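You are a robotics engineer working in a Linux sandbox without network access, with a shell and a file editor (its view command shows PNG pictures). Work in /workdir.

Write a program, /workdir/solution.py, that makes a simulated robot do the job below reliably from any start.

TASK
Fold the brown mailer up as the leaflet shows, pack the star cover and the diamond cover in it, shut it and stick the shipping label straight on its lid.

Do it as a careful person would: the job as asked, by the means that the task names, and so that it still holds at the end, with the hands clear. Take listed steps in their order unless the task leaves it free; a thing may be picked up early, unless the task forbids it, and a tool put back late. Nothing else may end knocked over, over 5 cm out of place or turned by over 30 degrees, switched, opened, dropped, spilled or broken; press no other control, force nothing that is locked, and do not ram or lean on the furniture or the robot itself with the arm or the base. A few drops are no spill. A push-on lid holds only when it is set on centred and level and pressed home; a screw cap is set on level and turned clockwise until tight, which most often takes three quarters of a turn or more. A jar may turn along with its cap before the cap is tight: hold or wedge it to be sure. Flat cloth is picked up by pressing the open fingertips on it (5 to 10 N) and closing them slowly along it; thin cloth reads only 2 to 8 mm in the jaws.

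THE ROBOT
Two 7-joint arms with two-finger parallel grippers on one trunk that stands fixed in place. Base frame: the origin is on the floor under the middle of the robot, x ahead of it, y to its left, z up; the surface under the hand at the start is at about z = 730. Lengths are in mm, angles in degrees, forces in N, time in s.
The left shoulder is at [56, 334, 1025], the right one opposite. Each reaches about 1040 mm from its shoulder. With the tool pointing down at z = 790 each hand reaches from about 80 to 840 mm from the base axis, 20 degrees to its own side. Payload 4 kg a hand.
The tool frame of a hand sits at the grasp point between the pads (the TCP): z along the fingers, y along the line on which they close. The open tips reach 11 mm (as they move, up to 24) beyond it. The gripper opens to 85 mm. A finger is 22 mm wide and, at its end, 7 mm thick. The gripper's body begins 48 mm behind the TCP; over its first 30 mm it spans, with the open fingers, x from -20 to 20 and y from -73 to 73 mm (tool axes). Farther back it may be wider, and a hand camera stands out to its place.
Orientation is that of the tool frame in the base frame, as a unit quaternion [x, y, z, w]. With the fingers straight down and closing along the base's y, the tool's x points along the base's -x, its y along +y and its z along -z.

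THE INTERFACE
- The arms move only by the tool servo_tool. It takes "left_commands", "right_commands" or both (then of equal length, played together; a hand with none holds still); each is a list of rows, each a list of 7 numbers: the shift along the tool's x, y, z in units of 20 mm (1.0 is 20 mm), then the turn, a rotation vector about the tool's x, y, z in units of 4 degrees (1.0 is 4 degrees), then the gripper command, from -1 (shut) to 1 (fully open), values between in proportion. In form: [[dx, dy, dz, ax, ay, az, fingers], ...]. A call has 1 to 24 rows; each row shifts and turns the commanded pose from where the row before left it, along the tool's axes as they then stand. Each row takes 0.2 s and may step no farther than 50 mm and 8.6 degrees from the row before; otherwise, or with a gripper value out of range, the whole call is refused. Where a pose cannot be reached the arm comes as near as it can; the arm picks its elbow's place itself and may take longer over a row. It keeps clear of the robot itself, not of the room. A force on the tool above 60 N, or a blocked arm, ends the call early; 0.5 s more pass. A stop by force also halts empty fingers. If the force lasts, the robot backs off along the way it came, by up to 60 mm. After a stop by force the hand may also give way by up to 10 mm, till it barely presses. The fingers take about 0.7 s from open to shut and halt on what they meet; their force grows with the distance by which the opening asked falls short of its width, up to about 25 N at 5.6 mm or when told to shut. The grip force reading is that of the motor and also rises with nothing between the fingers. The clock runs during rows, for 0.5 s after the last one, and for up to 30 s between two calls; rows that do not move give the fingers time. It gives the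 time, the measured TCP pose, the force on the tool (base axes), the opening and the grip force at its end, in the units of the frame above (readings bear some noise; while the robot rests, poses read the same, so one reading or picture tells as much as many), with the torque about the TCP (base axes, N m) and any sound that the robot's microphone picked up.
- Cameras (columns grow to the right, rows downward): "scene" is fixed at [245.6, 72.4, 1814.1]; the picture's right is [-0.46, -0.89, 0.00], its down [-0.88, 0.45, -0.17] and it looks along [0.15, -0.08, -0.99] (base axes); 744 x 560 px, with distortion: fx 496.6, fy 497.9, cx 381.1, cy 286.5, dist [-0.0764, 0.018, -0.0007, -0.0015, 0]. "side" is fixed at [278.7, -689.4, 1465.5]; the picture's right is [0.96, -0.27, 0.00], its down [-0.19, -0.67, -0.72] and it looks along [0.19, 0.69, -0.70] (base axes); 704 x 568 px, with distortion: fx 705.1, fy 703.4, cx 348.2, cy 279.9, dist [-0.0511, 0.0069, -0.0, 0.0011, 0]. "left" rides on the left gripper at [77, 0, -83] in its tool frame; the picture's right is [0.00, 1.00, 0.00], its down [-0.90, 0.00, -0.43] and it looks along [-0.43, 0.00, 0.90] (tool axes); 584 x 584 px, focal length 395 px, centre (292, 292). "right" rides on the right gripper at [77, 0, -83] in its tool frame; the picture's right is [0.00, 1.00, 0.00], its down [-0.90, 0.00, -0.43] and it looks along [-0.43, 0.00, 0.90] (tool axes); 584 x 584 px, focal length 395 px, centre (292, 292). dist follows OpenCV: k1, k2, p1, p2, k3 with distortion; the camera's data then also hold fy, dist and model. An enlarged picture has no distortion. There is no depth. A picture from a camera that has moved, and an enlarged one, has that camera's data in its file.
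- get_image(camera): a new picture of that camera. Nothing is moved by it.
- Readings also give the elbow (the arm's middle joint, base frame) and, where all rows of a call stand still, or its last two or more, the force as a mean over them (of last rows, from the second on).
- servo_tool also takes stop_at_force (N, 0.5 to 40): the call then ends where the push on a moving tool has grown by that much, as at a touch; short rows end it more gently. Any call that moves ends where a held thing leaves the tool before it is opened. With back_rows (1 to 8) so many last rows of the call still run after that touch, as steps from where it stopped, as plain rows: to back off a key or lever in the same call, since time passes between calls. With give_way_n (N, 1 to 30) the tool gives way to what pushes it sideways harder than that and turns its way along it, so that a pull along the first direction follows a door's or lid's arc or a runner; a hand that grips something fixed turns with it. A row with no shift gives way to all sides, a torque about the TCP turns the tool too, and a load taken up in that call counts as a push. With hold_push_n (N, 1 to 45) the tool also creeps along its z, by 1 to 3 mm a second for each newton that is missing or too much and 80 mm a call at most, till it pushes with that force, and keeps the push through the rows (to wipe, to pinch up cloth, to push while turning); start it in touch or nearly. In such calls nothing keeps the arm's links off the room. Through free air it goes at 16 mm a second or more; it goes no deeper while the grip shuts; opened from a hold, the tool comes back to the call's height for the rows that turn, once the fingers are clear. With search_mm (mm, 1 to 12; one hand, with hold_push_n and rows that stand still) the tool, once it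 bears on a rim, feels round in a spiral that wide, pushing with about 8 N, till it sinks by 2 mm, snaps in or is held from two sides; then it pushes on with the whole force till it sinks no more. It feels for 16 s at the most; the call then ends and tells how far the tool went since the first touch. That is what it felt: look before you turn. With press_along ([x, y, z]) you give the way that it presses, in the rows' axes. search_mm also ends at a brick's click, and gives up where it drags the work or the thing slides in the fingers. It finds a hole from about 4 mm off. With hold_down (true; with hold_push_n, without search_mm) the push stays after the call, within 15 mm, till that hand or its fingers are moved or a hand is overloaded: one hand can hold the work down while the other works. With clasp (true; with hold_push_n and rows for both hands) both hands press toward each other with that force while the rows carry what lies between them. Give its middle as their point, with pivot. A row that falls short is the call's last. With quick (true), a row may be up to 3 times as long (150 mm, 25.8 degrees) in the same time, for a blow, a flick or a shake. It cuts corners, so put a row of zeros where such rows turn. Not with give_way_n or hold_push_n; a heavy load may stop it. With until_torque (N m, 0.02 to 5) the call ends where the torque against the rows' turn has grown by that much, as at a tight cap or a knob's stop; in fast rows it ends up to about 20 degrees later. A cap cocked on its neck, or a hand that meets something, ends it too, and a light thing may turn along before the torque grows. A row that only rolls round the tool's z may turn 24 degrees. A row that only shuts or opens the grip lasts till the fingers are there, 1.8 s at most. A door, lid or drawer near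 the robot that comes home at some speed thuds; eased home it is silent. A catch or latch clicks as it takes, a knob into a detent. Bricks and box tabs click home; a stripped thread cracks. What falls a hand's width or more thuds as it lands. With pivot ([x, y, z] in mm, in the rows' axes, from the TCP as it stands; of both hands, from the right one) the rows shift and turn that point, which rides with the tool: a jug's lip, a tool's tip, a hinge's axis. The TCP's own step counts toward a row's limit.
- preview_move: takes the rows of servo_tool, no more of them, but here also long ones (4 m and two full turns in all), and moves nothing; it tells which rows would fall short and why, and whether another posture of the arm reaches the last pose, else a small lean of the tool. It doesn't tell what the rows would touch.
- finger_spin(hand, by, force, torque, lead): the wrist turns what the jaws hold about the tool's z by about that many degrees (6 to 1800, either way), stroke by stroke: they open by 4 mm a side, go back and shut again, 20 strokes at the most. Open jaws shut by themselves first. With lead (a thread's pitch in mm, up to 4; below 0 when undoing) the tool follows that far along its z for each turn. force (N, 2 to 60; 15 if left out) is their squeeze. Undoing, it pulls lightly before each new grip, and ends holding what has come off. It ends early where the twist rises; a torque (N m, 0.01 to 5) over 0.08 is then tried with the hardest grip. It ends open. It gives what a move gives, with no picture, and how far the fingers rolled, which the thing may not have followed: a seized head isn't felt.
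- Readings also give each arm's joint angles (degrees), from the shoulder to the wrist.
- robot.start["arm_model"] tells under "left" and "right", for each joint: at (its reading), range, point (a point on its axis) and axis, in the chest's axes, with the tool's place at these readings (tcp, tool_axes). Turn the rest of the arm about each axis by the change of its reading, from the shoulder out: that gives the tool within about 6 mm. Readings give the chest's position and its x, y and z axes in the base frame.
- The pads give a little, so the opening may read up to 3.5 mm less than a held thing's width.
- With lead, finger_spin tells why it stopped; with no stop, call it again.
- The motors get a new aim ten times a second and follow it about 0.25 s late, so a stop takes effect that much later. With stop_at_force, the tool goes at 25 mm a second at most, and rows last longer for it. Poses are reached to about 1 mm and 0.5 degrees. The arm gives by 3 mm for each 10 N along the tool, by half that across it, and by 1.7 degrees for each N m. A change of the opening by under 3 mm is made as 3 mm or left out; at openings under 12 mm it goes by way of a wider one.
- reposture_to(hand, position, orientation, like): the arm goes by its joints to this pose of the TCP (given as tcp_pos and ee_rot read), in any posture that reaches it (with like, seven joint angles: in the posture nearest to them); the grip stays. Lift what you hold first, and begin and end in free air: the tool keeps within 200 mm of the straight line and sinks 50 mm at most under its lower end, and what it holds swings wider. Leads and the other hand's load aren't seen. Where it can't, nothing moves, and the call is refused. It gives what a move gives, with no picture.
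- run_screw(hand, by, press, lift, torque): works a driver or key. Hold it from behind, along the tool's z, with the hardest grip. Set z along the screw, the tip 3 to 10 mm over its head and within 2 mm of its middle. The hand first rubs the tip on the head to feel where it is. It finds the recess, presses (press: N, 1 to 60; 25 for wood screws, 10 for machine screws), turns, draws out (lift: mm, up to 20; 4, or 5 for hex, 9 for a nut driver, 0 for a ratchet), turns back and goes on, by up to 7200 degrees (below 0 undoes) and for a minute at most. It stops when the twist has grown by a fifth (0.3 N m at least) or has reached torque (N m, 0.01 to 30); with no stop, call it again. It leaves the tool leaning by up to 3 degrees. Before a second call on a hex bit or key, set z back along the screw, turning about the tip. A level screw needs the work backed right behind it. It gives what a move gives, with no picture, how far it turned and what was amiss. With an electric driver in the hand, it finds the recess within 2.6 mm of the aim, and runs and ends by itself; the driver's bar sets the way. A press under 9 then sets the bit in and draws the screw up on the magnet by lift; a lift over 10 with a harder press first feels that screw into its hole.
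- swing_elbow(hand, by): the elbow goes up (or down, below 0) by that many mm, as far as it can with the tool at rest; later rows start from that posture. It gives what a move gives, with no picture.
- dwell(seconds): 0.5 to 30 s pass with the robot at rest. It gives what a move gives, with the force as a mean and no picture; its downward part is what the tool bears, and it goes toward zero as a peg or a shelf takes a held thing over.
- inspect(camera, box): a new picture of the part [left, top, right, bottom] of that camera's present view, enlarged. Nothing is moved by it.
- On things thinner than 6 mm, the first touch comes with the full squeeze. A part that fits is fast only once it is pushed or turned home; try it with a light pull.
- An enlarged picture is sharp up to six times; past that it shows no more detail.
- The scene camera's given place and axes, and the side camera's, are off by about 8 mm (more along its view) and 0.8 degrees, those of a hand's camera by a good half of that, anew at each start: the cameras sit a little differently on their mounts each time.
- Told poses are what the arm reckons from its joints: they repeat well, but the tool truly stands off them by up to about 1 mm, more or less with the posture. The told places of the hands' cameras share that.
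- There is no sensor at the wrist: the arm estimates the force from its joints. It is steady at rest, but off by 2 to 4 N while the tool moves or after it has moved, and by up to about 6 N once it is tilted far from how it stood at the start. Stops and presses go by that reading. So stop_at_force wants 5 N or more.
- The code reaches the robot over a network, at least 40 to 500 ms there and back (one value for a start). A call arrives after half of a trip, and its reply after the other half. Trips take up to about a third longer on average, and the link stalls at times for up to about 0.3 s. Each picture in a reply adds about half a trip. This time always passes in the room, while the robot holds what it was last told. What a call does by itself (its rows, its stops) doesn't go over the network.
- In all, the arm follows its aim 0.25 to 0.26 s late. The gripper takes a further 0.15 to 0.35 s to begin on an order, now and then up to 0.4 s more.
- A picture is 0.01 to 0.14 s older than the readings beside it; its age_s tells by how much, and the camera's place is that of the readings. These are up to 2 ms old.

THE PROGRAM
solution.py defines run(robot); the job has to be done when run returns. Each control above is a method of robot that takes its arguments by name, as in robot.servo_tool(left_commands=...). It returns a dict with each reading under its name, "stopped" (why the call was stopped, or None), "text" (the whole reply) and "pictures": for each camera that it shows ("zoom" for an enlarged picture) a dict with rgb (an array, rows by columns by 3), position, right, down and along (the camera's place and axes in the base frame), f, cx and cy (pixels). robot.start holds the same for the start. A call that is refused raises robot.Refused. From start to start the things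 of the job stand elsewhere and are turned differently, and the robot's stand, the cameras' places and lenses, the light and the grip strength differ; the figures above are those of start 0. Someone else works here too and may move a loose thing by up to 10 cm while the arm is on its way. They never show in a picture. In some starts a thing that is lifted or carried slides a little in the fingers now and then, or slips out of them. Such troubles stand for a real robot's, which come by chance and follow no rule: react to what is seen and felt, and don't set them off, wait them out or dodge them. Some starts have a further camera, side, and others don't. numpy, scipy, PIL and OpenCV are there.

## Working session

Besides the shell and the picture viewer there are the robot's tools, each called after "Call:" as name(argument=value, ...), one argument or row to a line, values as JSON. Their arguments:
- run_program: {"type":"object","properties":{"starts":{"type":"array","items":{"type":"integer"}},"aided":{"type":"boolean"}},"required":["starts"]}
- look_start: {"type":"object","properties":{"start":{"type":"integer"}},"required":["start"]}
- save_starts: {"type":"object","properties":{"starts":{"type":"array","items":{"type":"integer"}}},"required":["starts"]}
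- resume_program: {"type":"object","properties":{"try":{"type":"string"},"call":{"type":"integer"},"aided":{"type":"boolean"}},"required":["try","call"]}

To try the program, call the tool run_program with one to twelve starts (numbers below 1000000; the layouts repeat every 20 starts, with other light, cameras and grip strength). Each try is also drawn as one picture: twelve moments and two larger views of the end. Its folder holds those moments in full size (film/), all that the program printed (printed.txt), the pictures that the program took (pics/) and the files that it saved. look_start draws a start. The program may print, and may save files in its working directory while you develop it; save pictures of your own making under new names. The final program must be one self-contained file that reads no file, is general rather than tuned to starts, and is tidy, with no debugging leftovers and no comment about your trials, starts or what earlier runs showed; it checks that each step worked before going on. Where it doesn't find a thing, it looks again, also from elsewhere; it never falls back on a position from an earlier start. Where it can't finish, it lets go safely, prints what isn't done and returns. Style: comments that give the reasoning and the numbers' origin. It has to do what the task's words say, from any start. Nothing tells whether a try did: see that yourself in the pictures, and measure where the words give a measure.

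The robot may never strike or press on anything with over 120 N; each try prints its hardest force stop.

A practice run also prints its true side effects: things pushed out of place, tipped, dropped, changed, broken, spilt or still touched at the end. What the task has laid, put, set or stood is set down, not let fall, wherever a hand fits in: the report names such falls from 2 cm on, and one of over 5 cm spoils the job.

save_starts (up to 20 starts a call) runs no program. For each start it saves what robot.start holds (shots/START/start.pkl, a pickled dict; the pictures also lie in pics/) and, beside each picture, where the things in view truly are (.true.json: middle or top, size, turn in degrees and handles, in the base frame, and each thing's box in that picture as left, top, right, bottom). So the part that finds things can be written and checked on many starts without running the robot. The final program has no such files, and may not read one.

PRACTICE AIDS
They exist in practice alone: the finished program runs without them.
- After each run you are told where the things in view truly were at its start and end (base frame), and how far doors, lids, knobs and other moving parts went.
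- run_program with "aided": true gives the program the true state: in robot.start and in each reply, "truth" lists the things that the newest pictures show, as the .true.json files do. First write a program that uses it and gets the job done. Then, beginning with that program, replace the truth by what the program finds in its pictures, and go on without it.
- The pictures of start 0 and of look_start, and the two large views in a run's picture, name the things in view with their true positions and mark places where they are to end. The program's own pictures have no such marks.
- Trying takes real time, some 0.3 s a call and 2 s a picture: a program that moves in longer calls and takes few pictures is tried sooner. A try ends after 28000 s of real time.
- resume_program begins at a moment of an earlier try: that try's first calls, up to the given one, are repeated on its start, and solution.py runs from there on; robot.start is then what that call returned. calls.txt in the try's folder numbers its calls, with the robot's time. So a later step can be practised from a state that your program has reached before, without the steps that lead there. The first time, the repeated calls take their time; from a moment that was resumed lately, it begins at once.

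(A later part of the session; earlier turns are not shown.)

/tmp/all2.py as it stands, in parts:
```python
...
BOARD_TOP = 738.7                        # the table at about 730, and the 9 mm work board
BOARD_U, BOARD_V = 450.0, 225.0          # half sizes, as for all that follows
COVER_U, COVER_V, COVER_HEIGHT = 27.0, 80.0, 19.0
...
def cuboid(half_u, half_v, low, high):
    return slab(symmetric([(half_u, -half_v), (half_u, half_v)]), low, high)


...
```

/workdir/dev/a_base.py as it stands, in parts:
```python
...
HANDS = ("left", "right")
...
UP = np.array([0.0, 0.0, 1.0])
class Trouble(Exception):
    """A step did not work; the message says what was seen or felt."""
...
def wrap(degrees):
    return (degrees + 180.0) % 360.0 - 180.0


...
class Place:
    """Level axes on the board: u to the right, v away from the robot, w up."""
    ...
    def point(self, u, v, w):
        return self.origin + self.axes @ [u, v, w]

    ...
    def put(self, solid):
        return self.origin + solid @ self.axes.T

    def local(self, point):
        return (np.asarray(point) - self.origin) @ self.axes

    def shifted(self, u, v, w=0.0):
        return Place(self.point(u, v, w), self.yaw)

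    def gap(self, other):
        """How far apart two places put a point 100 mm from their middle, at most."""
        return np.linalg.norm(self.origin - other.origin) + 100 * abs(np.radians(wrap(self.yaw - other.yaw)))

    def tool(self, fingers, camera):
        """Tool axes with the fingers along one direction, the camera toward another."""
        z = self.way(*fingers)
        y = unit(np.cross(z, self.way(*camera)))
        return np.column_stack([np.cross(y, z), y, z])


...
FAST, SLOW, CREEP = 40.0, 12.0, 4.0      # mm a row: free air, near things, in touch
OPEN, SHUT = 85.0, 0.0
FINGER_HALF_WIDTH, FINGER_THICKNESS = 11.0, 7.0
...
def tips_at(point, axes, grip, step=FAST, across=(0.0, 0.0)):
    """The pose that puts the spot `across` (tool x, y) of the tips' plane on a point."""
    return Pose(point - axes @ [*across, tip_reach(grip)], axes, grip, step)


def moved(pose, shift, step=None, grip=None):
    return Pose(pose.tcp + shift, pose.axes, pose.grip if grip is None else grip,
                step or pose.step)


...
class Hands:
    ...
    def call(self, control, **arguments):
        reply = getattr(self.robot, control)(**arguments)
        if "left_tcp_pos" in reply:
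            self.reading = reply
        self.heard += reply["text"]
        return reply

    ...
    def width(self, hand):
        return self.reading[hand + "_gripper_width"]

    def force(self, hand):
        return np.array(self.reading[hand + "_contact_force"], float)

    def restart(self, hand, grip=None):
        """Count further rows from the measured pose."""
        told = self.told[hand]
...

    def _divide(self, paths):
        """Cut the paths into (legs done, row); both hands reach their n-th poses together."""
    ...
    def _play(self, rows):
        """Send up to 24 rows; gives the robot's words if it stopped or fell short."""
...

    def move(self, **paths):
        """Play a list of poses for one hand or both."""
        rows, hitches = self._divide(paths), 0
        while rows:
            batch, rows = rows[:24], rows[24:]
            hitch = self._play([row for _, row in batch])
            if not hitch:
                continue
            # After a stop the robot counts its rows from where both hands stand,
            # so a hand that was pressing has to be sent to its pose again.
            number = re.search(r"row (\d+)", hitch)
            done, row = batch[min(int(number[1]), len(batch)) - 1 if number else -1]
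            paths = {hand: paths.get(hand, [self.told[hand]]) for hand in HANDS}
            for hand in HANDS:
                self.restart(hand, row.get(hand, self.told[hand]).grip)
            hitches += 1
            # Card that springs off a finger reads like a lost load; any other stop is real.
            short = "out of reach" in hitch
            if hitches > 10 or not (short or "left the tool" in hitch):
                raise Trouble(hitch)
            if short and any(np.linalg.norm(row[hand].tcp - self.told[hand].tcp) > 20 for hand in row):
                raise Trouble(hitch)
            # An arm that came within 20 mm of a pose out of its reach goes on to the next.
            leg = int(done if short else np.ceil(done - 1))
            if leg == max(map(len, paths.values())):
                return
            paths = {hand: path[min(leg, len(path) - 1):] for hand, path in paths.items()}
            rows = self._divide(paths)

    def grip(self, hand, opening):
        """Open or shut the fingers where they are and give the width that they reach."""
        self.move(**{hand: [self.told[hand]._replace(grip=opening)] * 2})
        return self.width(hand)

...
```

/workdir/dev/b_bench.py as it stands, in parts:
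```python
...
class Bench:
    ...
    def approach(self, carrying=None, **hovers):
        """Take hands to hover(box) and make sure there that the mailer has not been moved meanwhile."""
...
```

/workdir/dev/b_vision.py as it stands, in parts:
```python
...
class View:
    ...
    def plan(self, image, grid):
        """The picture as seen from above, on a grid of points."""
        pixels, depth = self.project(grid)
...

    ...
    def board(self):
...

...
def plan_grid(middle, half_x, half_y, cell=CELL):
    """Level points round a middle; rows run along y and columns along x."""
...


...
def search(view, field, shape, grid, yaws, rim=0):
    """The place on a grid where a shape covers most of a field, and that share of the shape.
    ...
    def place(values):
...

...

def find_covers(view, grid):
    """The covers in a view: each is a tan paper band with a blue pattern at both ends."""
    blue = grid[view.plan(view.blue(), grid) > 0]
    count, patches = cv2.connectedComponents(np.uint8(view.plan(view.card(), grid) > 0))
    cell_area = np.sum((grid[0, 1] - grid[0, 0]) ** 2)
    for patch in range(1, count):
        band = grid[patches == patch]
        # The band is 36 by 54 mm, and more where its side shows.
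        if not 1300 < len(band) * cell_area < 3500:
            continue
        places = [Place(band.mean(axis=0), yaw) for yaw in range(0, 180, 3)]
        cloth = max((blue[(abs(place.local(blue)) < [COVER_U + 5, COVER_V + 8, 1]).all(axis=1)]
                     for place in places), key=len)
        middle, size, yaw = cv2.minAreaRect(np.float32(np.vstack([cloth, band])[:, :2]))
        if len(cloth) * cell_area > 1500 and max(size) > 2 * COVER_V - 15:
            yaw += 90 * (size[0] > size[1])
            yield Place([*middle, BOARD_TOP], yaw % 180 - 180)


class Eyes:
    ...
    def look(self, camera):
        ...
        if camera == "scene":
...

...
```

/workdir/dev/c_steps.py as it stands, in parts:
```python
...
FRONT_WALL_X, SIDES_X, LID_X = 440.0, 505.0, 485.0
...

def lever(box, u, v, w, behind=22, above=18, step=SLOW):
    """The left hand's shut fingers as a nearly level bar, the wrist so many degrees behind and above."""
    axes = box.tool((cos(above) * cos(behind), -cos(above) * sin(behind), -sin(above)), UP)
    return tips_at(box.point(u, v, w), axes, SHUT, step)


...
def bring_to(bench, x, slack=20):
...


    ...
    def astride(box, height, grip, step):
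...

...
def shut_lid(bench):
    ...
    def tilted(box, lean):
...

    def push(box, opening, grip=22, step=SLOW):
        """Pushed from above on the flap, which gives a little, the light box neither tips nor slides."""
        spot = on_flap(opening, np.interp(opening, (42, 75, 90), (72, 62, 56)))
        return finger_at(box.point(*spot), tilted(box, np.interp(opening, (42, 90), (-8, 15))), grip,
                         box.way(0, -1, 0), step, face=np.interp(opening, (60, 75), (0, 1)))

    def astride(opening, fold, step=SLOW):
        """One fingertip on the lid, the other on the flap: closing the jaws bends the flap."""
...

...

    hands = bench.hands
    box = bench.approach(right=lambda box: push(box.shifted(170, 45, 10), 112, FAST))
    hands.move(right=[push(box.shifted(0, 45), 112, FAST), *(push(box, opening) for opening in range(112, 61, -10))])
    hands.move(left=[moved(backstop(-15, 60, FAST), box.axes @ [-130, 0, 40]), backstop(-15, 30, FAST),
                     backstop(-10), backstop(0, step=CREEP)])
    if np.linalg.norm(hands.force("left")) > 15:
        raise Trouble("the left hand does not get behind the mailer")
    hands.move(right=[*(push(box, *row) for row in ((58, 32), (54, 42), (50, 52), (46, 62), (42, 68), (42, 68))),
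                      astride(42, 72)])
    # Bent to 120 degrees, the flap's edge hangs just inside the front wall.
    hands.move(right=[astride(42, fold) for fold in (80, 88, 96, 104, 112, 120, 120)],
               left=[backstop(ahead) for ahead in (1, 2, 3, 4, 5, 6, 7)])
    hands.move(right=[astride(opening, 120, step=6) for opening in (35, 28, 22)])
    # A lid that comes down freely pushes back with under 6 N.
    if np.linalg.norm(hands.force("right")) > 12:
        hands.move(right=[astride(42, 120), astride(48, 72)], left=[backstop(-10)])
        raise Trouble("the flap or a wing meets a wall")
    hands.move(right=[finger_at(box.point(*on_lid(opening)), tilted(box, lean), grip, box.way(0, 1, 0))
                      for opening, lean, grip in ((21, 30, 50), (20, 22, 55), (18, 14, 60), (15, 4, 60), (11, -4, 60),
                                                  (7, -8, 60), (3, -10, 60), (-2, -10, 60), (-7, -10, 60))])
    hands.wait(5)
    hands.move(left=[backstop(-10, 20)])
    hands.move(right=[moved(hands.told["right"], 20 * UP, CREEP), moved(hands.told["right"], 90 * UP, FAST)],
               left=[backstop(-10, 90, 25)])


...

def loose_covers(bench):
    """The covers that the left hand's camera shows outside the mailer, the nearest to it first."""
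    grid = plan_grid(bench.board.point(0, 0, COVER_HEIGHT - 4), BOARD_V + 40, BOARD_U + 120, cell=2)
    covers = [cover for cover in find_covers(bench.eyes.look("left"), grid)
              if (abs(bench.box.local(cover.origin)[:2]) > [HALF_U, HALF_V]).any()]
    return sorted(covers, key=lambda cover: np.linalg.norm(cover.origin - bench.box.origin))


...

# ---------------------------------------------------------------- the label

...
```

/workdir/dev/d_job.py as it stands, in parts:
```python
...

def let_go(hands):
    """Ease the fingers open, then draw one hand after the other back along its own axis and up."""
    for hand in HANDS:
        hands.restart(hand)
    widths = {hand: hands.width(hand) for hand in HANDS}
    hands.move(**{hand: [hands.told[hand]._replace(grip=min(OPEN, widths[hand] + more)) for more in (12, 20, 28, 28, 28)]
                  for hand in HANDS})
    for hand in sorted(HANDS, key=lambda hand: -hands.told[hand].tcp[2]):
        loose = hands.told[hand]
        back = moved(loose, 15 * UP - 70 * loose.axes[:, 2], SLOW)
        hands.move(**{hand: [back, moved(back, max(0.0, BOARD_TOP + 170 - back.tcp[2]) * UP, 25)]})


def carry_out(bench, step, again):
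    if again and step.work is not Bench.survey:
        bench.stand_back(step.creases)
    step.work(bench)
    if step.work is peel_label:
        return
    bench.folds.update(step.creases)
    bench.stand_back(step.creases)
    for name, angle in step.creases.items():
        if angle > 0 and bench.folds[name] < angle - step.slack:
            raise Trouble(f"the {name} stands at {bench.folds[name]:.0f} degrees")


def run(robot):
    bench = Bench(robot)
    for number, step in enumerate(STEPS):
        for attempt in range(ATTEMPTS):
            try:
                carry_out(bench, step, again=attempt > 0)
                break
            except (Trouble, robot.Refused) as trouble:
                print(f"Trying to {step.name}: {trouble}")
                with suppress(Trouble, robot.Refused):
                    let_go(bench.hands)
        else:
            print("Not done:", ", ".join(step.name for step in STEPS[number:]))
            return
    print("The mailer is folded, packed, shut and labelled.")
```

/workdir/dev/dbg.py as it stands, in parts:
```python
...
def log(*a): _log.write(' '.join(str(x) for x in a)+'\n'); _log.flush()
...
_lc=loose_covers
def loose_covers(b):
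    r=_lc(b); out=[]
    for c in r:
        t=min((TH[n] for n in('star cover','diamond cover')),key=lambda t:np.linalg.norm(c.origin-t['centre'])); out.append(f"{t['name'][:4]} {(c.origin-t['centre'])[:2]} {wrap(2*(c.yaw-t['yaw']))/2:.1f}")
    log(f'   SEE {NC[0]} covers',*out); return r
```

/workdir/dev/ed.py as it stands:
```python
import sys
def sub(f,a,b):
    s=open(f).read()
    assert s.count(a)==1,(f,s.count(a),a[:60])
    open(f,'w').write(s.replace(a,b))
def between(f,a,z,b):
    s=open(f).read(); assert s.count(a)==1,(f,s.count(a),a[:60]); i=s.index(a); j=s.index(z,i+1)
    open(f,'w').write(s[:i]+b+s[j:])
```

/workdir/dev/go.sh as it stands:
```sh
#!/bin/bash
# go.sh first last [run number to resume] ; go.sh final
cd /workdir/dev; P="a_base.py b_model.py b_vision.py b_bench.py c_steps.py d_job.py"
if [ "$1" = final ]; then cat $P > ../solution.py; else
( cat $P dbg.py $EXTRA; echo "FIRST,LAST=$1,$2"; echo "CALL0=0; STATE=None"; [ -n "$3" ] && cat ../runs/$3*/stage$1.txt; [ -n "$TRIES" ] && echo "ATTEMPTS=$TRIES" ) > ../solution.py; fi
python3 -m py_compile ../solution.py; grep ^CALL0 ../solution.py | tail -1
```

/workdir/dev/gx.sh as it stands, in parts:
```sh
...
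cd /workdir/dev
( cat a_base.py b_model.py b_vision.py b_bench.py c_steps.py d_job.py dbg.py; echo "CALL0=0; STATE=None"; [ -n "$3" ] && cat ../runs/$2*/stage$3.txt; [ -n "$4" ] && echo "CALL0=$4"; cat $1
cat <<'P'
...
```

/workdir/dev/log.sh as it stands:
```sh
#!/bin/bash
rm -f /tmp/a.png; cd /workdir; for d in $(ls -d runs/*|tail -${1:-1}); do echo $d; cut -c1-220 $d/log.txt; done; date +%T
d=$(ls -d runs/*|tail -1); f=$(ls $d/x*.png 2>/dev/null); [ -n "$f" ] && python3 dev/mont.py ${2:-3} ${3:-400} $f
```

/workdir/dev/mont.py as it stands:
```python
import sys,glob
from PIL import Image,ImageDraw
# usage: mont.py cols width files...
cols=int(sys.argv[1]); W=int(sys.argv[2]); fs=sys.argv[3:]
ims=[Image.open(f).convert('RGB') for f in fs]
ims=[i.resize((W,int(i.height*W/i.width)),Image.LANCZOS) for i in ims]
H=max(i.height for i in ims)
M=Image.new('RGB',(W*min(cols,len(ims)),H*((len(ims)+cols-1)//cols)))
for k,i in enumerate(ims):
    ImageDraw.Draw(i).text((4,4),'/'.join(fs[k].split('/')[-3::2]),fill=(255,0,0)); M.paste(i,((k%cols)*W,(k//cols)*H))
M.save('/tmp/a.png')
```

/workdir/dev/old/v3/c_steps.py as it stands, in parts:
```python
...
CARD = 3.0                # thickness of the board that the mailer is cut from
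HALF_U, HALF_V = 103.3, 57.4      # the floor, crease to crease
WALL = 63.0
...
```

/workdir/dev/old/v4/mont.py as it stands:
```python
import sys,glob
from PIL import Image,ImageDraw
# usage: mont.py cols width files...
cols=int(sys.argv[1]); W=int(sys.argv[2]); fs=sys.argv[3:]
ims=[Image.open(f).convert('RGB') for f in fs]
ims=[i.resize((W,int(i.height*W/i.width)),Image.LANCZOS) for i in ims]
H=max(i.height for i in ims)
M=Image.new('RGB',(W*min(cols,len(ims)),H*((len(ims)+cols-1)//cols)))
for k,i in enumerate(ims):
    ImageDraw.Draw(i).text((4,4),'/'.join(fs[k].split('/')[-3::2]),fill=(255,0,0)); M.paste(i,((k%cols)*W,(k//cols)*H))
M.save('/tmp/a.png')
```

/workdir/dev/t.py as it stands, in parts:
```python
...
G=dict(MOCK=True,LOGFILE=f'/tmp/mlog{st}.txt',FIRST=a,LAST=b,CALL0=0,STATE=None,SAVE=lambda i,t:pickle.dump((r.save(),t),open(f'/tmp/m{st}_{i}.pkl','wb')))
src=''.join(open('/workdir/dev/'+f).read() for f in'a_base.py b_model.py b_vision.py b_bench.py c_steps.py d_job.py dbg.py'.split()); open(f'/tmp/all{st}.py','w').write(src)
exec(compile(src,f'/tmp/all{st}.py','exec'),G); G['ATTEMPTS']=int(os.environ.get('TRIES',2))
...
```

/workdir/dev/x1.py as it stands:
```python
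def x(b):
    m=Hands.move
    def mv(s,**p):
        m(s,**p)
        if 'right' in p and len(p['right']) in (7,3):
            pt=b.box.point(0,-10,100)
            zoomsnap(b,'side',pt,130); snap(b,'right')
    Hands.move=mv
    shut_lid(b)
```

View /tmp/a.png

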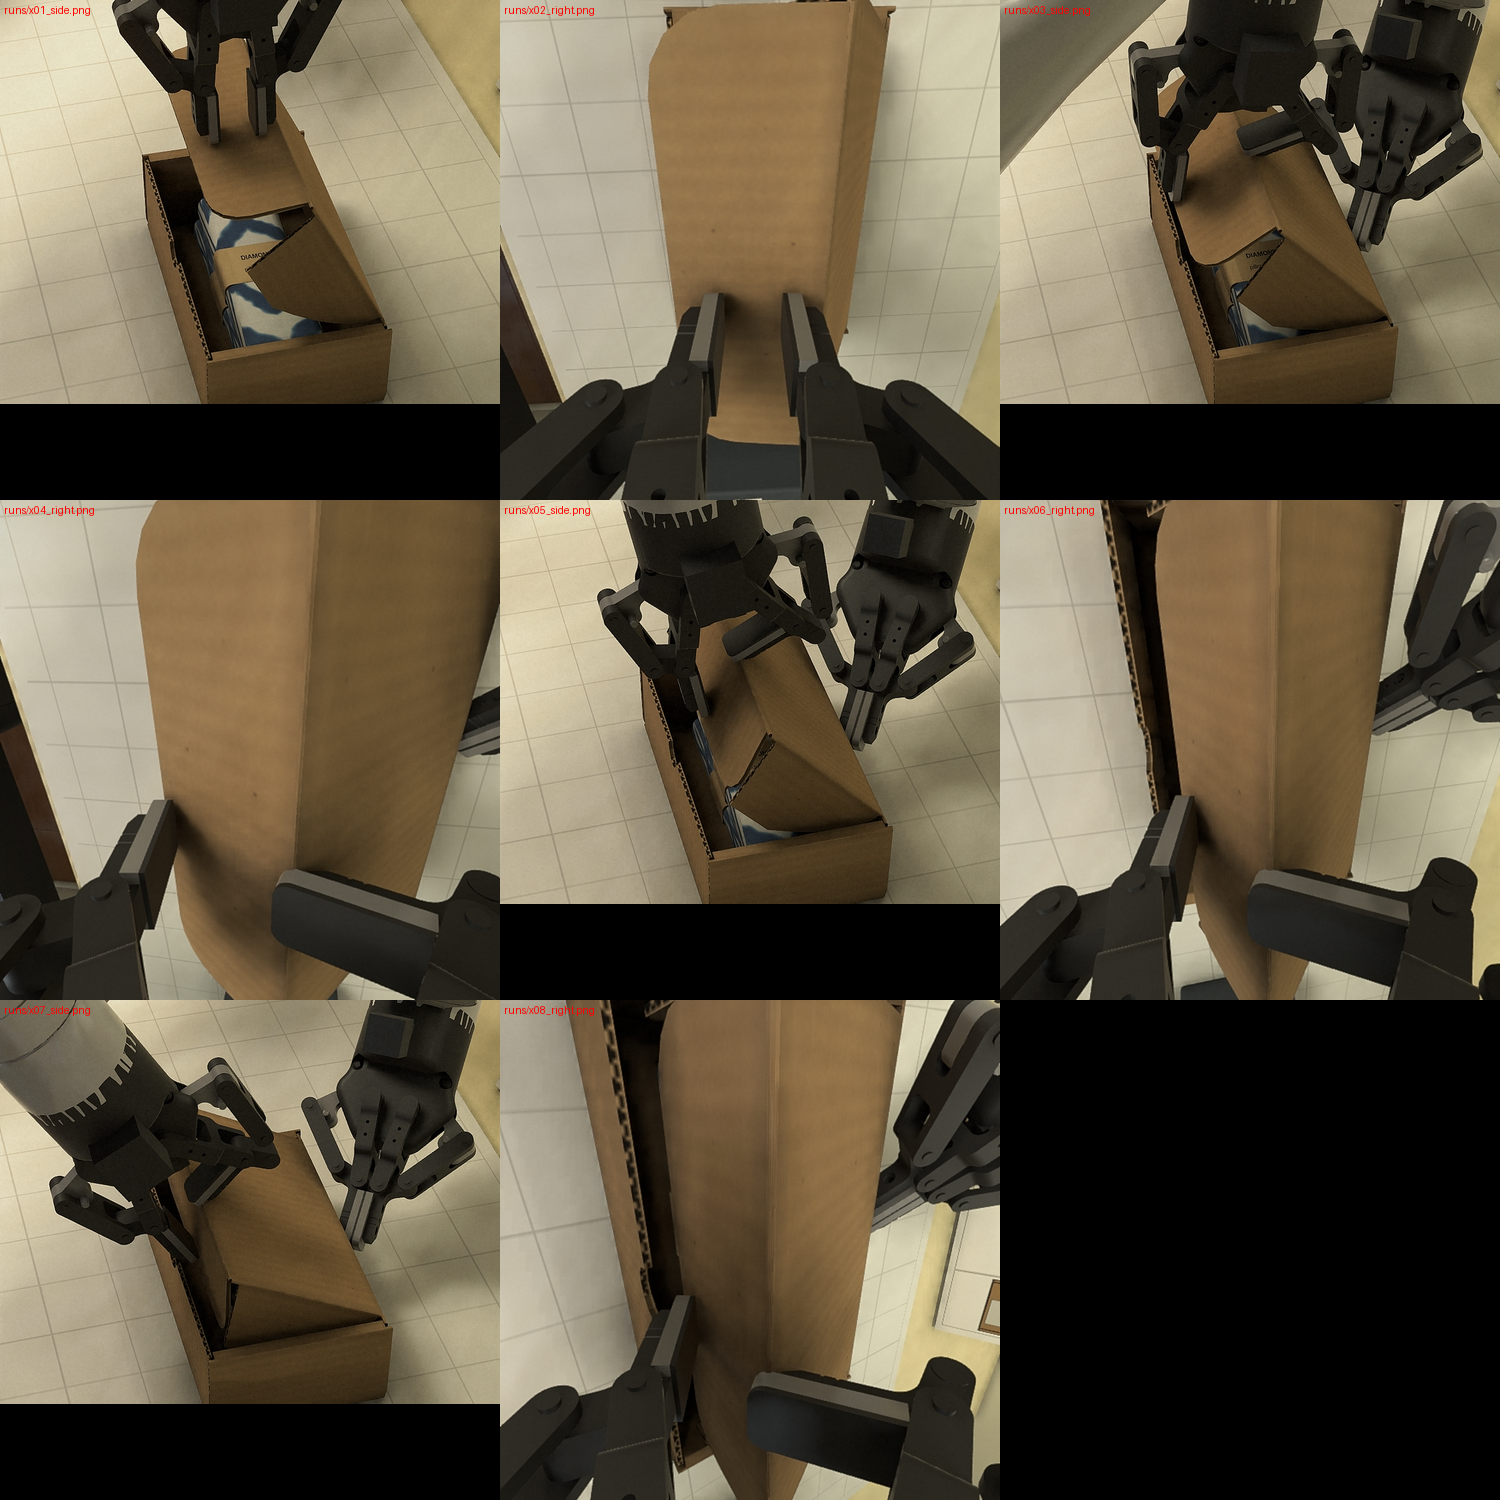

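```bash
cd /workdir/dev
python3 - <<'E'
from ed import *
between('a_base.py','    def move(self, **paths):','    def grip(self','''    def move(self, **paths):
        """Play a list of poses for one hand or both."""
        rows, hitches = self._divide(paths), 0
        while rows:
            batch, rows = rows[:24], rows[24:]
            hitch = self._play([row for _, row in batch])
            if not hitch:
                continue
            number = re.search(r"row (\\d+)", hitch)
            done, row = batch[min(int(number[1]), len(batch)) - 1 if number else -1]
            short = "out of reach" in hitch
            if not short:
                # A stop relaxes both arms, so a hand that was pressing has to be sent to its pose again.
                paths = {hand: paths.get(hand, [self.told[hand]]) for hand in HANDS}
            for hand in paths:
                self.restart(hand, row.get(hand, self.told[hand]).grip)
            hitches += 1
            # Card that springs off a finger reads like a lost load; any other stop is real.
            if hitches > 10 or not (short or "left the tool" in hitch):
                raise Trouble(hitch)
            paths = {hand: path[min(int(np.ceil(done - 1)), len(path) - 1):] for hand, path in paths.items()}
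            if short:
                if any(np.linalg.norm(row[hand].tcp - self.told[hand].tcp) > 20 for hand in row):
                    raise Trouble(hitch)
                # An arm that came within 20 mm of a pose out of its reach goes on to the next.
                if all(np.linalg.norm(path[0].tcp - self.told[hand].tcp) < 20 for hand, path in paths.items()):
                    if max(map(len, paths.values())) == 1:
                        return
                    paths = {hand: path[1:] or path for hand, path in paths.items()}
            rows = self._divide(paths)

''')
between('d_job.py','def let_go(hands):','def carry_out','''def let_go(hands):
    """Ease the fingers open, then draw one hand after the other back along its own axis and up."""
    with suppress(Trouble, hands.robot.Refused):
        hands.move(**{hand: [hands.told[hand]._replace(grip=min(OPEN, hands.width(hand) + more))
                             for more in (12, 20, 28, 28, 28)] for hand in HANDS})
    for hand in sorted(HANDS, key=lambda hand: -hands.told[hand].tcp[2]):
        back = moved(hands.told[hand], 15 * UP - 70 * hands.told[hand].axes[:, 2], SLOW)
        with suppress(Trouble, hands.robot.Refused):
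            hands.move(**{hand: [back, moved(back, max(0.0, BOARD_TOP + 170 - back.tcp[2]) * UP, 25)]})


''')
sub('d_job.py','''                with suppress(Trouble, robot.Refused):
                    let_go(bench.hands)''','''                let_go(bench.hands)''')
# closing with wide jaws
sub('c_steps.py','''    def push(box, opening, grip=22, step=SLOW):
        """Pushed from above on the flap, which gives a little, the light box neither tips nor slides."""''','''    def push(box, opening, step=SLOW):
        """Pushed from above on the flap, which gives a little, the light box neither tips nor slides.

        The jaws are wide, so that the rear fingertip stays off the flap: dragged over it, it would curl.
        """''')
sub('c_steps.py','''tilted(box, np.interp(opening, (42, 90), (-8, 15))), grip,''','''tilted(box, np.interp(opening, (42, 90), (-8, 15))), 68,''')
sub('c_steps.py','''    hands.move(right=[*(push(box, *row) for row in ((58, 32), (54, 42), (50, 52), (46, 62), (42, 68), (42, 68))),
                      astride(42, 72)])''','''    hands.move(right=[*(push(box, opening) for opening in (58, 54, 50, 46, 42, 42)), astride(42, 72)])''')
sub('c_steps.py','''    hands.move(right=[astride(opening, 120, step=6) for opening in (35, 28, 22)])
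    # A lid that comes down freely pushes back with under 6 N.
    if np.linalg.norm(hands.force("right")) > 12:''','''    hands.move(right=[astride(opening, 120, step=6) for opening in (35, 28, 22)])
    # A lid that comes down freely pushes back with under 8 N, and the jaws read 43 mm on it.
    if np.linalg.norm(hands.force("right")) > 14 or hands.width("right") > 49:''')
E
grep -n "112, FAST" c_steps.py; ./gx.sh x1.py 052_start0 11
```

```text
447:    box = bench.approach(right=lambda box: push(box.shifted(170, 45, 10), 112, FAST))
448:    hands.move(right=[push(box.shifted(0, 45), 112, FAST), *(push(box, opening) for opening in range(112, 61, -10))])
```

Call:
resume_program(
  try="052_start0",
  call=259,
  aided=true,
)

```text
start 0: the program ran to its end; ended at 612 s after 24 calls; force stops 0; side effects: none; picture: runs/055_start0/film.png
truly, at the start (base frame, mm): brown mailer middle [464.0, -7.0, 740.0], turned -44.0 degrees; star cover middle [434.0, 310.0, 748.0], turned -90.0 degrees; brown mailer inside top [467.0, -5.0, 742.0], turned -44.0 degrees; diamond cover middle [435.0, 400.0, 748.0], turned -90.0 degrees; shipping label middle [424.0, -315.0, 814.0], turned -90.0 degrees; brown mailer right front ear middle [493.0, -158.0, 740.0], turned to -0.0 degrees (shut 90.0, open 0.0); label feeder middle [461.0, -315.0, 776.0], turned -90.0 degrees; brown mailer right wall top middle [586.0, -126.0, 740.0], turned to 0.0 degrees (shut 90.0, open 0.0); brown mailer right outer wall middle [561.0, -102.0, 740.0], turned to -0.0 degrees (shut 90.0, open 0.0); brown mailer right inner wall middle [610.0, -150.0, 740.0], turned to 0.0 degrees (shut 90.0, open 0.0); brown mailer front wall middle [402.0, -71.0, 740.0], turned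 to 0.0 degrees (shut 90.0, open 0.0); brown mailer right back ear middle [615.0, -32.0, 740.0], turned to 0.0 degrees (shut 90.0, open 0.0); white work board middle [487.0, 19.0, 734.0], turned -90.0 degrees; brown mailer left lid wing middle [504.0, 200.0, 740.0], turned to 0.0 degrees (shut 90.0, open 0.0); brown mailer back wall middle [526.0, 56.0, 740.0], turned to -0.0 degrees (shut 90.0, open 0.0); brown mailer left back ear middle [435.0, 143.0, 740.0], turned to 0.0 degrees (shut 90.0, open 0.0)
truly, at the end (base frame, mm): brown mailer middle [482.0, 33.0, 740.0], turned -92.0 degrees; star cover middle [482.0, 35.0, 751.0], turned -1.0 degrees; diamond cover middle [484.0, 35.0, 770.0], turned -2.0 degrees; shipping label middle [424.0, -315.0, 814.0], turned -90.0 degrees; brown mailer lid middle [483.0, 33.0, 801.0], turned to 91.1 degrees (shut 90.0, open 0.0); brown mailer back wall middle [539.0, 32.0, 772.0], turned to 91.2 degrees (shut 90.0, open 0.0); brown mailer front wall middle [425.0, 35.0, 772.0], turned to 89.2 degrees (shut 90.0, open 0.0); brown mailer tuck flap middle [428.0, 35.0, 771.0], turned to 88.5 degrees (shut 90.0, open 0.0); brown mailer right wall top middle [480.0, -67.0, 803.0], turned to 92.8 degrees (shut 90.0, open 0.0); brown mailer left wall top middle [485.0, 133.0, 803.0], turned to 92.9 degrees (shut 90.0, open 0.0); brown mailer left lid wing middle [486.0, 124.0, 778.0], turned to 94.3 degrees (shut 90.0, open 0.0); brown mailer right lid wing middle [481.0, -56.0, 778.0], turned to 95.7 degrees (shut 90.0, open 0.0); brown mailer left inner wall middle [485.0, 130.0, 772.0], turned to 86.5 degrees (shut 90.0, open 0.0); brown mailer left outer wall middle [485.0, 137.0, 772.0], turned to 89.6 degrees (shut 90.0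, open 0.0); brown mailer right inner wall middle [480.0, -63.0, 772.0], turned to 86.5 degrees (shut 90.0, open 0.0); brown mailer right front ear middle [447.0, -66.0, 771.0], turned to 89.5 degrees (shut 90.0, open 0.0)
truly, parts that move: brown mailer right front ear turns from 90 (shut) to 0 (open) degrees: -0 at the start, -0 to 89.5 on the way, 89.5 at the end; brown mailer right wall top turns from 90 (shut) to 0 (open) degrees: 0 at the start, 0 to 92.8 on the way, 92.8 at the end; brown mailer right outer wall turns from 90 (shut) to 0 (open) degrees: -0 at the start, -0 to 89.6 on the way, 89.6 at the end; brown mailer right inner wall turns from 90 (shut) to 0 (open) degrees: 0 at the start, 0 to 86.5 on the way, 86.5 at the end; brown mailer front wall turns from 90 (shut) to 0 (open) degrees: 0 at the start, 0 to 90.4 on the way, 89.2 at the end; brown mailer right back ear turns from 90 (shut) to 0 (open) degrees: 0 at the start, 0 to 89.5 on the way, 89.5 at the end; brown mailer left lid wing turns from 90 (shut) to 0 (open) degrees: 0 at the start, 0 to 94.4 on the way, 94.3 at the end; brown mailer back wall turns from 90 (shut) to 0 (open) degrees: -0 at the start, -0 to 91.2 on the way, 91.2 at the end
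```

```bash
cd /workdir/dev; ./log.sh 1 4 380 | sed -E 's/ [SD]=\([^ ]*//g'
```

```text
runs/055_start0
[261 572s] mv:1 r:d-1,0,1 F1,1,0 w68.1 lbe=90 lfe=90 liw=86 lw=94 low=90 lwt=93 l=-16 rbe=90 rw=96 rwt=93 tf=57 M=(488,33,740)-92 L=(424,-315,814)-90 
   SEE 264 ag 1.00 err [0.8 0.9] -0.1 lfe=83/90
[265 580s] mv:1 r:d-1,-1,1 F2,0,3 w68.1 bw=91 fw=90 l=25 riw=86 row=90 tf=68 
[269 586s] mv:1 l:d0,0,1 F1,2,1 w0.0 B=(487,19,734)-90 
[270 589s] mv:1 r:d-1,-1,1 F2,0,3 w65.1 l=44 tf=77 M=(487,33,740)-92 
  stopped: row 7 (right hand): the held thing left the tool; the commanded 
[274 594s] mv:1 l:d3,1,1 F7,1,1 w0.0 r:d-1,0,1 F-3,0,3 w41.1 tf=122 M=(487,33,740)-91 
[277 597s] mv:1 r:d1,0,0 F0,1,1 w42.0 l=63 rfe=90 tf=127 M=(485,33,740)-91 
[280 602s] mv:1 r:d3,0,4 F3,1,8 w61.5 l=91 tf=88 M=(483,33,740)-92 
[282 609s] mv:1 l:d-1,-1,0 F0,2,0 w0.0 r:d4,0,3 F4,0,8 w62.1 M=(482,33,740)-92 
[283 612s] mv:1 l:d-1,0,0 F-1,2,1 w0.0 r:d1,1,-2 F0,1,1 w60.0  
01:44:38
```

View /tmp/a.png

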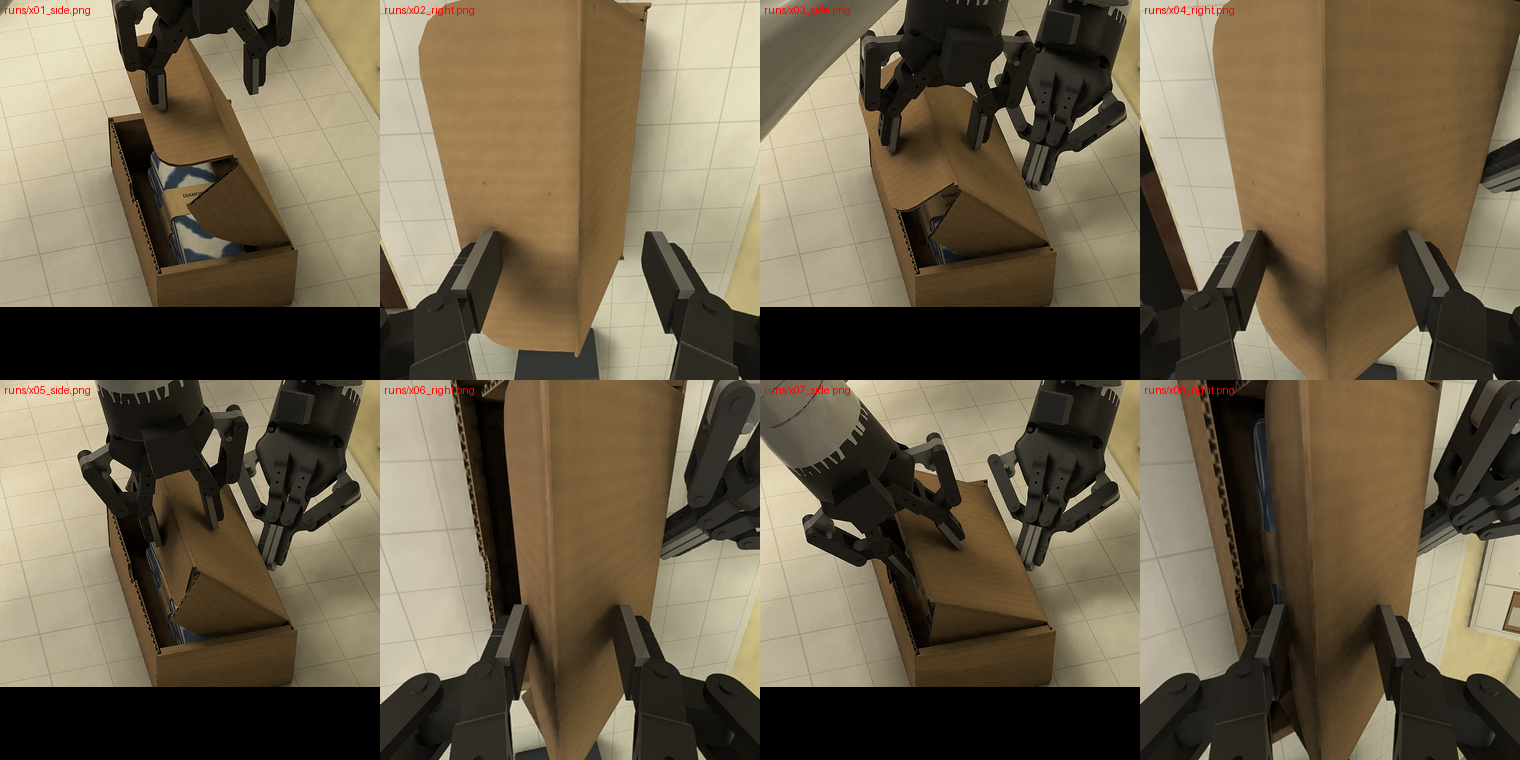

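```bash
cd /workdir/dev
python3 - <<'E'
from ed import *
sub('c_steps.py','for opening in (35, 28, 22)])','for opening in (35, 27, 19)])')
sub('c_steps.py','((21, 30, 50), (20, 22, 55), (18, 14, 60), (15, 4, 60), (11, -4, 60),','((18, 30, 44), (17, 22, 48), (16, 14, 56), (14, 4, 60), (11, -4, 60),')
# lever outside the ears: wrist hardly behind
sub('c_steps.py','''def lever(box, u, v, w, behind=22, above=18, step=SLOW):
    """The left hand's shut fingers as a nearly level bar, the wrist so many degrees behind and above."""
''','''def lever(box, u, v, w, behind=22, above=18, step=SLOW):
    """The left hand's shut fingers as a nearly level bar, the wrist so many degrees behind and above."""
    # Beyond the ears the wrist need not stay behind them, where the arm would be at full stretch.
    behind = np.interp(u, (-185, -90), (4, behind))
''')
sub('b_vision.py','''def find_covers(view, grid):
    """The covers in a view: each is a tan paper band with a blue pattern at both ends."""''','''def find_covers(view, grid, near_yaw):
    """The covers in a view: each is a tan paper band with a blue pattern at both ends."""''')
sub('b_vision.py','''            yield Place([*middle, BOARD_TOP], yaw % 180 - 180)
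''','''            yield Place([*middle, BOARD_TOP], near_yaw + wrap(2 * (yaw - near_yaw)) / 2)


def cover_ends(view, top):
    """How far the blue pattern runs either way along a cover whose top should lie at a place."""
    grid = plan_grid(top.origin, 120, 120, cell=2)
    blue = top.local(grid[view.plan(view.blue(), grid) > 0])
    along = blue[abs(blue[:, 0]) < COVER_U, 1]
    return np.percentile(along, (0.3, 99.7)) if len(along) > 200 else np.zeros(2)
''')
between('c_steps.py','def loose_covers(bench):','# ---------------------------------------------------------------- the label','''ASTRIDE_COVER, ON_COVER = 70.0, 2 * COVER_U - 6      # openings of the jaws


def loose_covers(bench, near_yaw=-30):
    """The covers that the left hand's camera shows outside the mailer, the nearest to it first."""
    grid = plan_grid(bench.board.point(0, 0, COVER_HEIGHT - 4), BOARD_V + 40, BOARD_U + 120, cell=2)
    covers = [cover for cover in find_covers(bench.eyes.look("left"), grid, near_yaw)
              if (abs(bench.box.local(cover.origin)[:2]) > [HALF_U, HALF_V]).any()]
    return sorted(covers, key=lambda cover: np.linalg.norm(cover.origin - bench.box.origin))


def cover_grip(cover, height, grip, step=FAST):
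    """The fingertips reach down to 4 mm over the cover's underside, which is at that height."""
    return tips_at(cover.point(0, 0, 4 + height), cover.tool((0, 0, -1), (0, -1, 0)),
                   2 * COVER_U, step)._replace(grip=grip)


def room_for_fingers(cover, other):
    """How far from its middle a cover must be taken for the fingers to miss the other one."""
    fingers = cuboid(ASTRIDE_COVER / 2 + FINGER_THICKNESS, FINGER_HALF_WIDTH, 0, 0)
    for along in sorted(range(-70, 71, 10), key=abs):
        corners = other.local(cover.shifted(0, along).put(fingers))[:, :2]
        if (abs(corners) > [COVER_U + 7, COVER_V + 7]).any(axis=1).all():
            return along
    return 0


def check_cover_held(hands):
    if abs(hands.width("left") - 2 * COVER_U) > 4:
        raise Trouble("the cover is not in the fingers")


def grip_cover(hands, cover):
    hands.move(left=[cover_grip(cover, 24, ASTRIDE_COVER)])
    before = hands.force("left")
    hands.move(left=[cover_grip(cover, 6, ASTRIDE_COVER, 6)])
    if (hands.force("left") - before)[2] > 7:
        raise Trouble("a finger does not get down beside the cover")
    hands.move(left=[cover_grip(cover, 0, ASTRIDE_COVER)] * 2)
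    hands.grip("left", ON_COVER)
    check_cover_held(hands)


def take_cover(bench):
    """Look over the board for the next cover, look again on the way down, and grip its middle."""
    hands = bench.hands
    for u, v in ((-320, -70), (-280, -100), (-220, 20), (-80, -120)) * 2:
        hands.move(left=[cover_grip(bench.board.shifted(u, v), 250, SHUT)])
        cover, *others = loose_covers(bench) or [None]
        for height in (110, 24):
            if cover:
                hands.move(left=[cover_grip(cover, height, ASTRIDE_COVER)])
                cover = next((seen for seen in loose_covers(bench, cover.yaw) if seen.gap(cover) < 20), None)
        along = room_for_fingers(cover, others[0]) if cover and others else 0
        if cover:
            grip_cover(hands, cover.shifted(0, along))
            if not along:
                return cover
            # Drawn aside by its free end, it can be taken properly next time.
            aside = cover.shifted(-30 * np.sign(cover.local(others[0].origin)[0]), along)
            hands.move(left=[cover_grip(aside, 0, ON_COVER, 6)])
            hands.grip("left", ASTRIDE_COVER)
        hands.move(left=[moved(hands.told["left"], 60 * UP, 25)])
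    raise Trouble("no cover is to be seen on the board")


def pack_cover(bench):
    """The left hand lays a cover lengthwise into the mailer."""
    def lengthwise(box, u, v, w=0.0):
        return Place(box.point(u, v, w), box.yaw + 90)

    def over(box, u, v, w, grip=ON_COVER, step=FAST):
        return cover_grip(lengthwise(box, u, v), w, grip, step)

    bring_to(bench, LID_X)
    hands, level = bench.hands, CARD + COVER_HEIGHT * bench.covers_packed
    cover = take_cover(bench)
    # It is carried low wherever the mailer is not in the way, so that it cannot fall far.
    height = 24 if bench.box.local(cover.origin)[0] < -195 else 86
    hands.move(left=[cover_grip(cover, height, ON_COVER, SLOW)])
    check_cover_held(hands)
    box = bench.approach(carrying="left", left=lambda box: over(box, -215, -45, height, step=25))
    check_cover_held(hands)
    # The wings will pass its ends with 6 mm to spare, so make up for any slide in the fingers.
    slide = cover_ends(bench.eyes.look("left"), lengthwise(box, -215, -45, height + COVER_HEIGHT - 4)).mean()
    box = box.shifted(np.clip(slide, -25, 25), 0)
    # It passes before the lid's wings, and only then goes back between them.
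    hands.move(left=[over(box, -215, -45, 86), over(box, 0, -45, 86), over(box, 0, 0, 76, step=25),
                     over(box, 0, 0, WALL - 10, step=SLOW)])
    check_cover_held(hands)
    # With the cover less than 11 mm over the floor, the finger links would bear on the walls.
    hands.move(left=[over(box, 0, 0, max(level + 1, CARD + 11), step=6)])
    hands.grip("left", 60)
    hands.move(left=[over(box, 0, 0, 45, 60, SLOW), over(box, 0, 0, 76, 60, 25)])
    ends = cover_ends(bench.eyes.look("left"), lengthwise(bench.box, 0, 0, level + COVER_HEIGHT - 4))
    hands.move(left=[over(box, 0, -60, 96, 60), over(box, -200, -60, 96, 60)])
    bench.covers_packed += 1


''')
s=open('dbg.py').read()
s=s.replace('''def loose_covers(b):
    r=_lc(b); out=[]''','''_ce=cover_ends
def cover_ends(*a): r=_ce(*a); log('   SEE ends',r); return r
def loose_covers(b,*a):
    r=_lc(b,*a); out=[]''')
open('dbg.py','w').write(s)
E
ls /tmp/m*_9.pkl; (time python3 t.py 5 9 12) 2>&1 | tail -4; cut -c1-200 /tmp/mlog5.txt
```

```text
/tmp/m0_9.pkl
/tmp/m12_9.pkl
/tmp/m2_9.pkl
/tmp/m3_9.pkl
/tmp/m4_9.pkl
/tmp/m5_9.pkl
/tmp/m7_9.pkl

real	0m16.421s
user	0m16.458s
sys	0m0.088s
=== pack the first cover 
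[233 381s] take_cover:4 l:d0,0,0 F0,0,0 w0.0 bw=88 fw=88 lbe=90 lfe=90 liw=89 lw=85 low=90 lwt=89 l=-12 rbe=90 rfe=90 riw=89 rw=85 row=90 rwt=89 tf=51 M=(490,-132,740)-87 S=(482,147,748)-90 D=(483,237
   SEE 234 covers star [ 1.4 -0.4] 0.0 diam [ 1.4 -0.4] 0.0
[235 382s] take_cover:8 l:d0,0,0 F0,0,0 w70.0  
   SEE 236 covers star [ 1.4 -0.4] 0.0 diam [-5.6 -0.4] 0.0
[237 383s] take_cover:8 l:d0,0,0 F0,0,0 w70.0  
   SEE 238 covers star [ 2.4 -0.4] 0.0
[239 384s] grip_cover:1 l:d0,0,0 F0,0,0 w70.0  
[240 385s] grip_cover:3 l:d0,0,0 F0,0,0 w70.0  
[241 386s] grip_cover:6 l:d0,0,0 F0,0,0 w70.0  
[242 387s] grip_cover:7 l:d0,0,0 F0,0,0 w53.8  
[243 388s] pack_cover:13 l:d0,0,0 F0,0,-1 w53.8 S=(482,147,772)-90 
[244 391s] approach:4 l:d0,0,0 F0,0,-1 w53.8 S=(435,78,772)3 
   SEE 247 ag 1.00 err [-0.1 -0.3] 0.1
   SEE ends [-81.5  93.9]
[249 394s] pack_cover:21 l:d0,0,0 F0,0,0 w53.8 S=(490,-141,801)3 
[250 396s] pack_cover:25 l:d0,0,1 F0,0,2 w53.8 S=(490,-141,763)3 
      touch Lcou+/fw:2
[251 397s] pack_cover:26 l:d0,0,2 F0,0,4 w57.3 l=-17 M=(491,-132,740)-87 S=(490,-141,751)3 
      touch Lcou+/fw:2 Lcou-/lid:28 Lfol+/fw:31 Lfol-/lid:20 Lpad+/star cover:1 Lpad-/star cover:1
[252 398s] pack_cover:27 l:d0,0,0 F0,0,0 w60.0 l=-14 M=(490,-132,740)-87 
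      touch Lcou-/lid:29 Lfol+/fw:30 Lfol-/lid:2
   SEE ends [-87.6  73.6]
[254 400s] pack_cover:29 l:d0,0,0 F0,0,0 w60.0  
[255 402s] stand_back:4 l:d0,0,0 F0,0,0 w60.0 r:d0,0,0 F0,0,0 w0.0  
   SEE 258 ag 1.00 err [0.  0.1] 0.0
--- step 10 ends at call 258, real 4s q -47,91,-96,108,55,47,42 -55,55,-34,87,-23,75,129
=== pack the second cover 
[259 406s] take_cover:4 l:d0,0,0 F0,0,0 w0.0  
   SEE 260 covers diam [ 1.4 -0.4] 0.0
[261 407s] take_cover:8 l:d0,0,0 F0,0,0 w70.0  
   SEE 262 covers diam [ 1.4 -0.4] 0.0
[263 408s] take_cover:8 l:d0,0,0 F0,0,0 w70.0  
   SEE 264 covers diam [ 2.4 -0.4] 0.0
[265 409s] grip_cover:1 l:d0,0,0 F0,0,0 w70.0  
[266 410s] grip_cover:3 l:d0,0,0 F0,0,0 w70.0  
[267 411s] grip_cover:6 l:d0,0,0 F0,0,0 w70.0  
[268 412s] grip_cover:7 l:d0,0,0 F0,0,0 w53.8  
[269 413s] pack_cover:13 l:d0,0,0 F0,0,-1 w53.8 D=(483,236,772)-90 
[270 416s] approach:4 l:d0,0,0 F0,0,-1 w53.8 D=(434,77,772)3 
   SEE 273 ag 0.99 err [-0.2 -0.1] 0.1
   SEE ends [-81.6  83.4]
[275 419s] pack_cover:21 l:d0,0,0 F0,0,0 w53.8 D=(490,-136,801)3 
[276 421s] pack_cover:25 l:d0,0,0 F0,0,-1 w53.8 D=(490,-136,771)3 
[277 422s] pack_cover:26 l:d0,0,0 F0,0,0 w60.0 M=(491,-132,740)-87 D=(491,-136,770)3 
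      touch Lpad+/diamond cover:0 Lpad-/diamond cover:0
[278 423s] pack_cover:27 l:d0,0,0 F0,0,0 w60.0  
   SEE ends [-86.9  79.6]
[280 425s] pack_cover:29 l:d0,0,0 F0,0,0 w60.0  
[281 427s] stand_back:4 l:d0,0,0 F0,0,0 w60.0 r:d0,0,0 F0,0,0 w0.0  
   SEE 284 ag 1.00 err [-0.1  0.1] 0.0
--- step 11 ends at call 284, real 7s q -45,101,-108,108,67,59,33 -55,55,-34,87,-23,75,129
=== shut the lid 
[285 429s] approach:4 r:d0,0,0 F0,0,0 w68.0  
   SEE 288 ag 0.99 err [0.1 0.3] 0.0
[289 434s] shut_lid:35 r:d0,0,1 F0,0,1 w68.0 bw=91 l=30 tf=57 
      touch Rfin-/tf:2 Rfol-/tf:0
[290 438s] shut_lid:36 l:d0,0,0 F0,0,0 w0.0  
      touch Rfin-/tf:1
[291 440s] shut_lid:40 r:d0,0,1 F0,0,2 w65.0 lw=88 l=50 rw=88 tf=61 M=(492,-132,740)-87 
      touch Lfin+/bw:2 Rfin-/tf:1 Rpad-/tf:4
[292 442s] shut_lid:42 l:d6,0,0 F13,1,0 w0.0 r:d-5,0,3 F-11,-1,6 w43.1 tf=110 M=(491,-132,740)-87 S=(490,-142,751)4 D=(490,-136,770)4 
      touch Lfin+/bw:9 Lfol+/bw:5 Rpad-/tf:13
[293 444s] shut_lid:44 l:d6,0,0 F12,0,1 w0.0 r:d-5,-1,1 F-12,-2,3 w43.0 l=73 tf=112 M=(491,-133,740)-87 S=(489,-141,751)4 D=(490,-136,770)3 
      touch Lfin+/bw:9 Lfol+/bw:4 Rpad-/tf:13
[294 448s] shut_lid:49 r:d-1,0,6 F-2,0,14 w60.2 l=93 tf=86 M=(483,-133,740)-87 S=(481,-141,751)4 D=(482,-136,770)3 
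      touch Lfin+/bw:8 Lfol+/bw:4 Rfin+/lid:14 Rfin-/fw:3 Rpad+/lid:7 Rpad-/tf:11
[296 454s] shut_lid:53 l:d0,0,0 F0,0,0 w0.0 r:d0,0,6 F-1,0,14 w60.3  
      touch Rfin+/lid:14
[297 456s] shut_lid:54 l:d0,0,0 F0,0,0 w0.0 r:d0,0,0 F0,0,0 w60.0  
      touch Rfin+/lid:13
[298 458s] stand_back:4 l:d0,0,0 F0,0,0 w0.0 r:d0,0,0 F0,0,0 w60.0  
   SEE 301 ag 1.00 err [0.1 0.1] -0.1 l=93/93 tf=90/87
--- step 12 ends at call 301, real 16s q -45,100,-107,107,65,59,34 -60,59,-43,87,-16,72,123
PRINT The mailer is folded, packed, shut and labelled.
```

```bash
cd /workdir/dev
python3 - <<'E'
from ed import *
sub('c_steps.py','''    slide = cover_ends(bench.eyes.look("left"), lengthwise(box, -215, -45, height + COVER_HEIGHT - 4)).mean()
    box = box.shifted(np.clip(slide, -25, 25), 0)
''','''    slide = COVER_V + cover_ends(bench.eyes.look("left"), lengthwise(box, -215, -45, height + COVER_HEIGHT - 4))[0]
    box = box.shifted(slide * (3 < abs(slide) < 30), 0)
''')
sub('c_steps.py','less than 11 mm over','less than 13 mm over')
sub('c_steps.py','CARD + 11)','CARD + 13)')
E
TRIES=6 ./go.sh 9 14 052_start10
```

```text
CALL0=203
```

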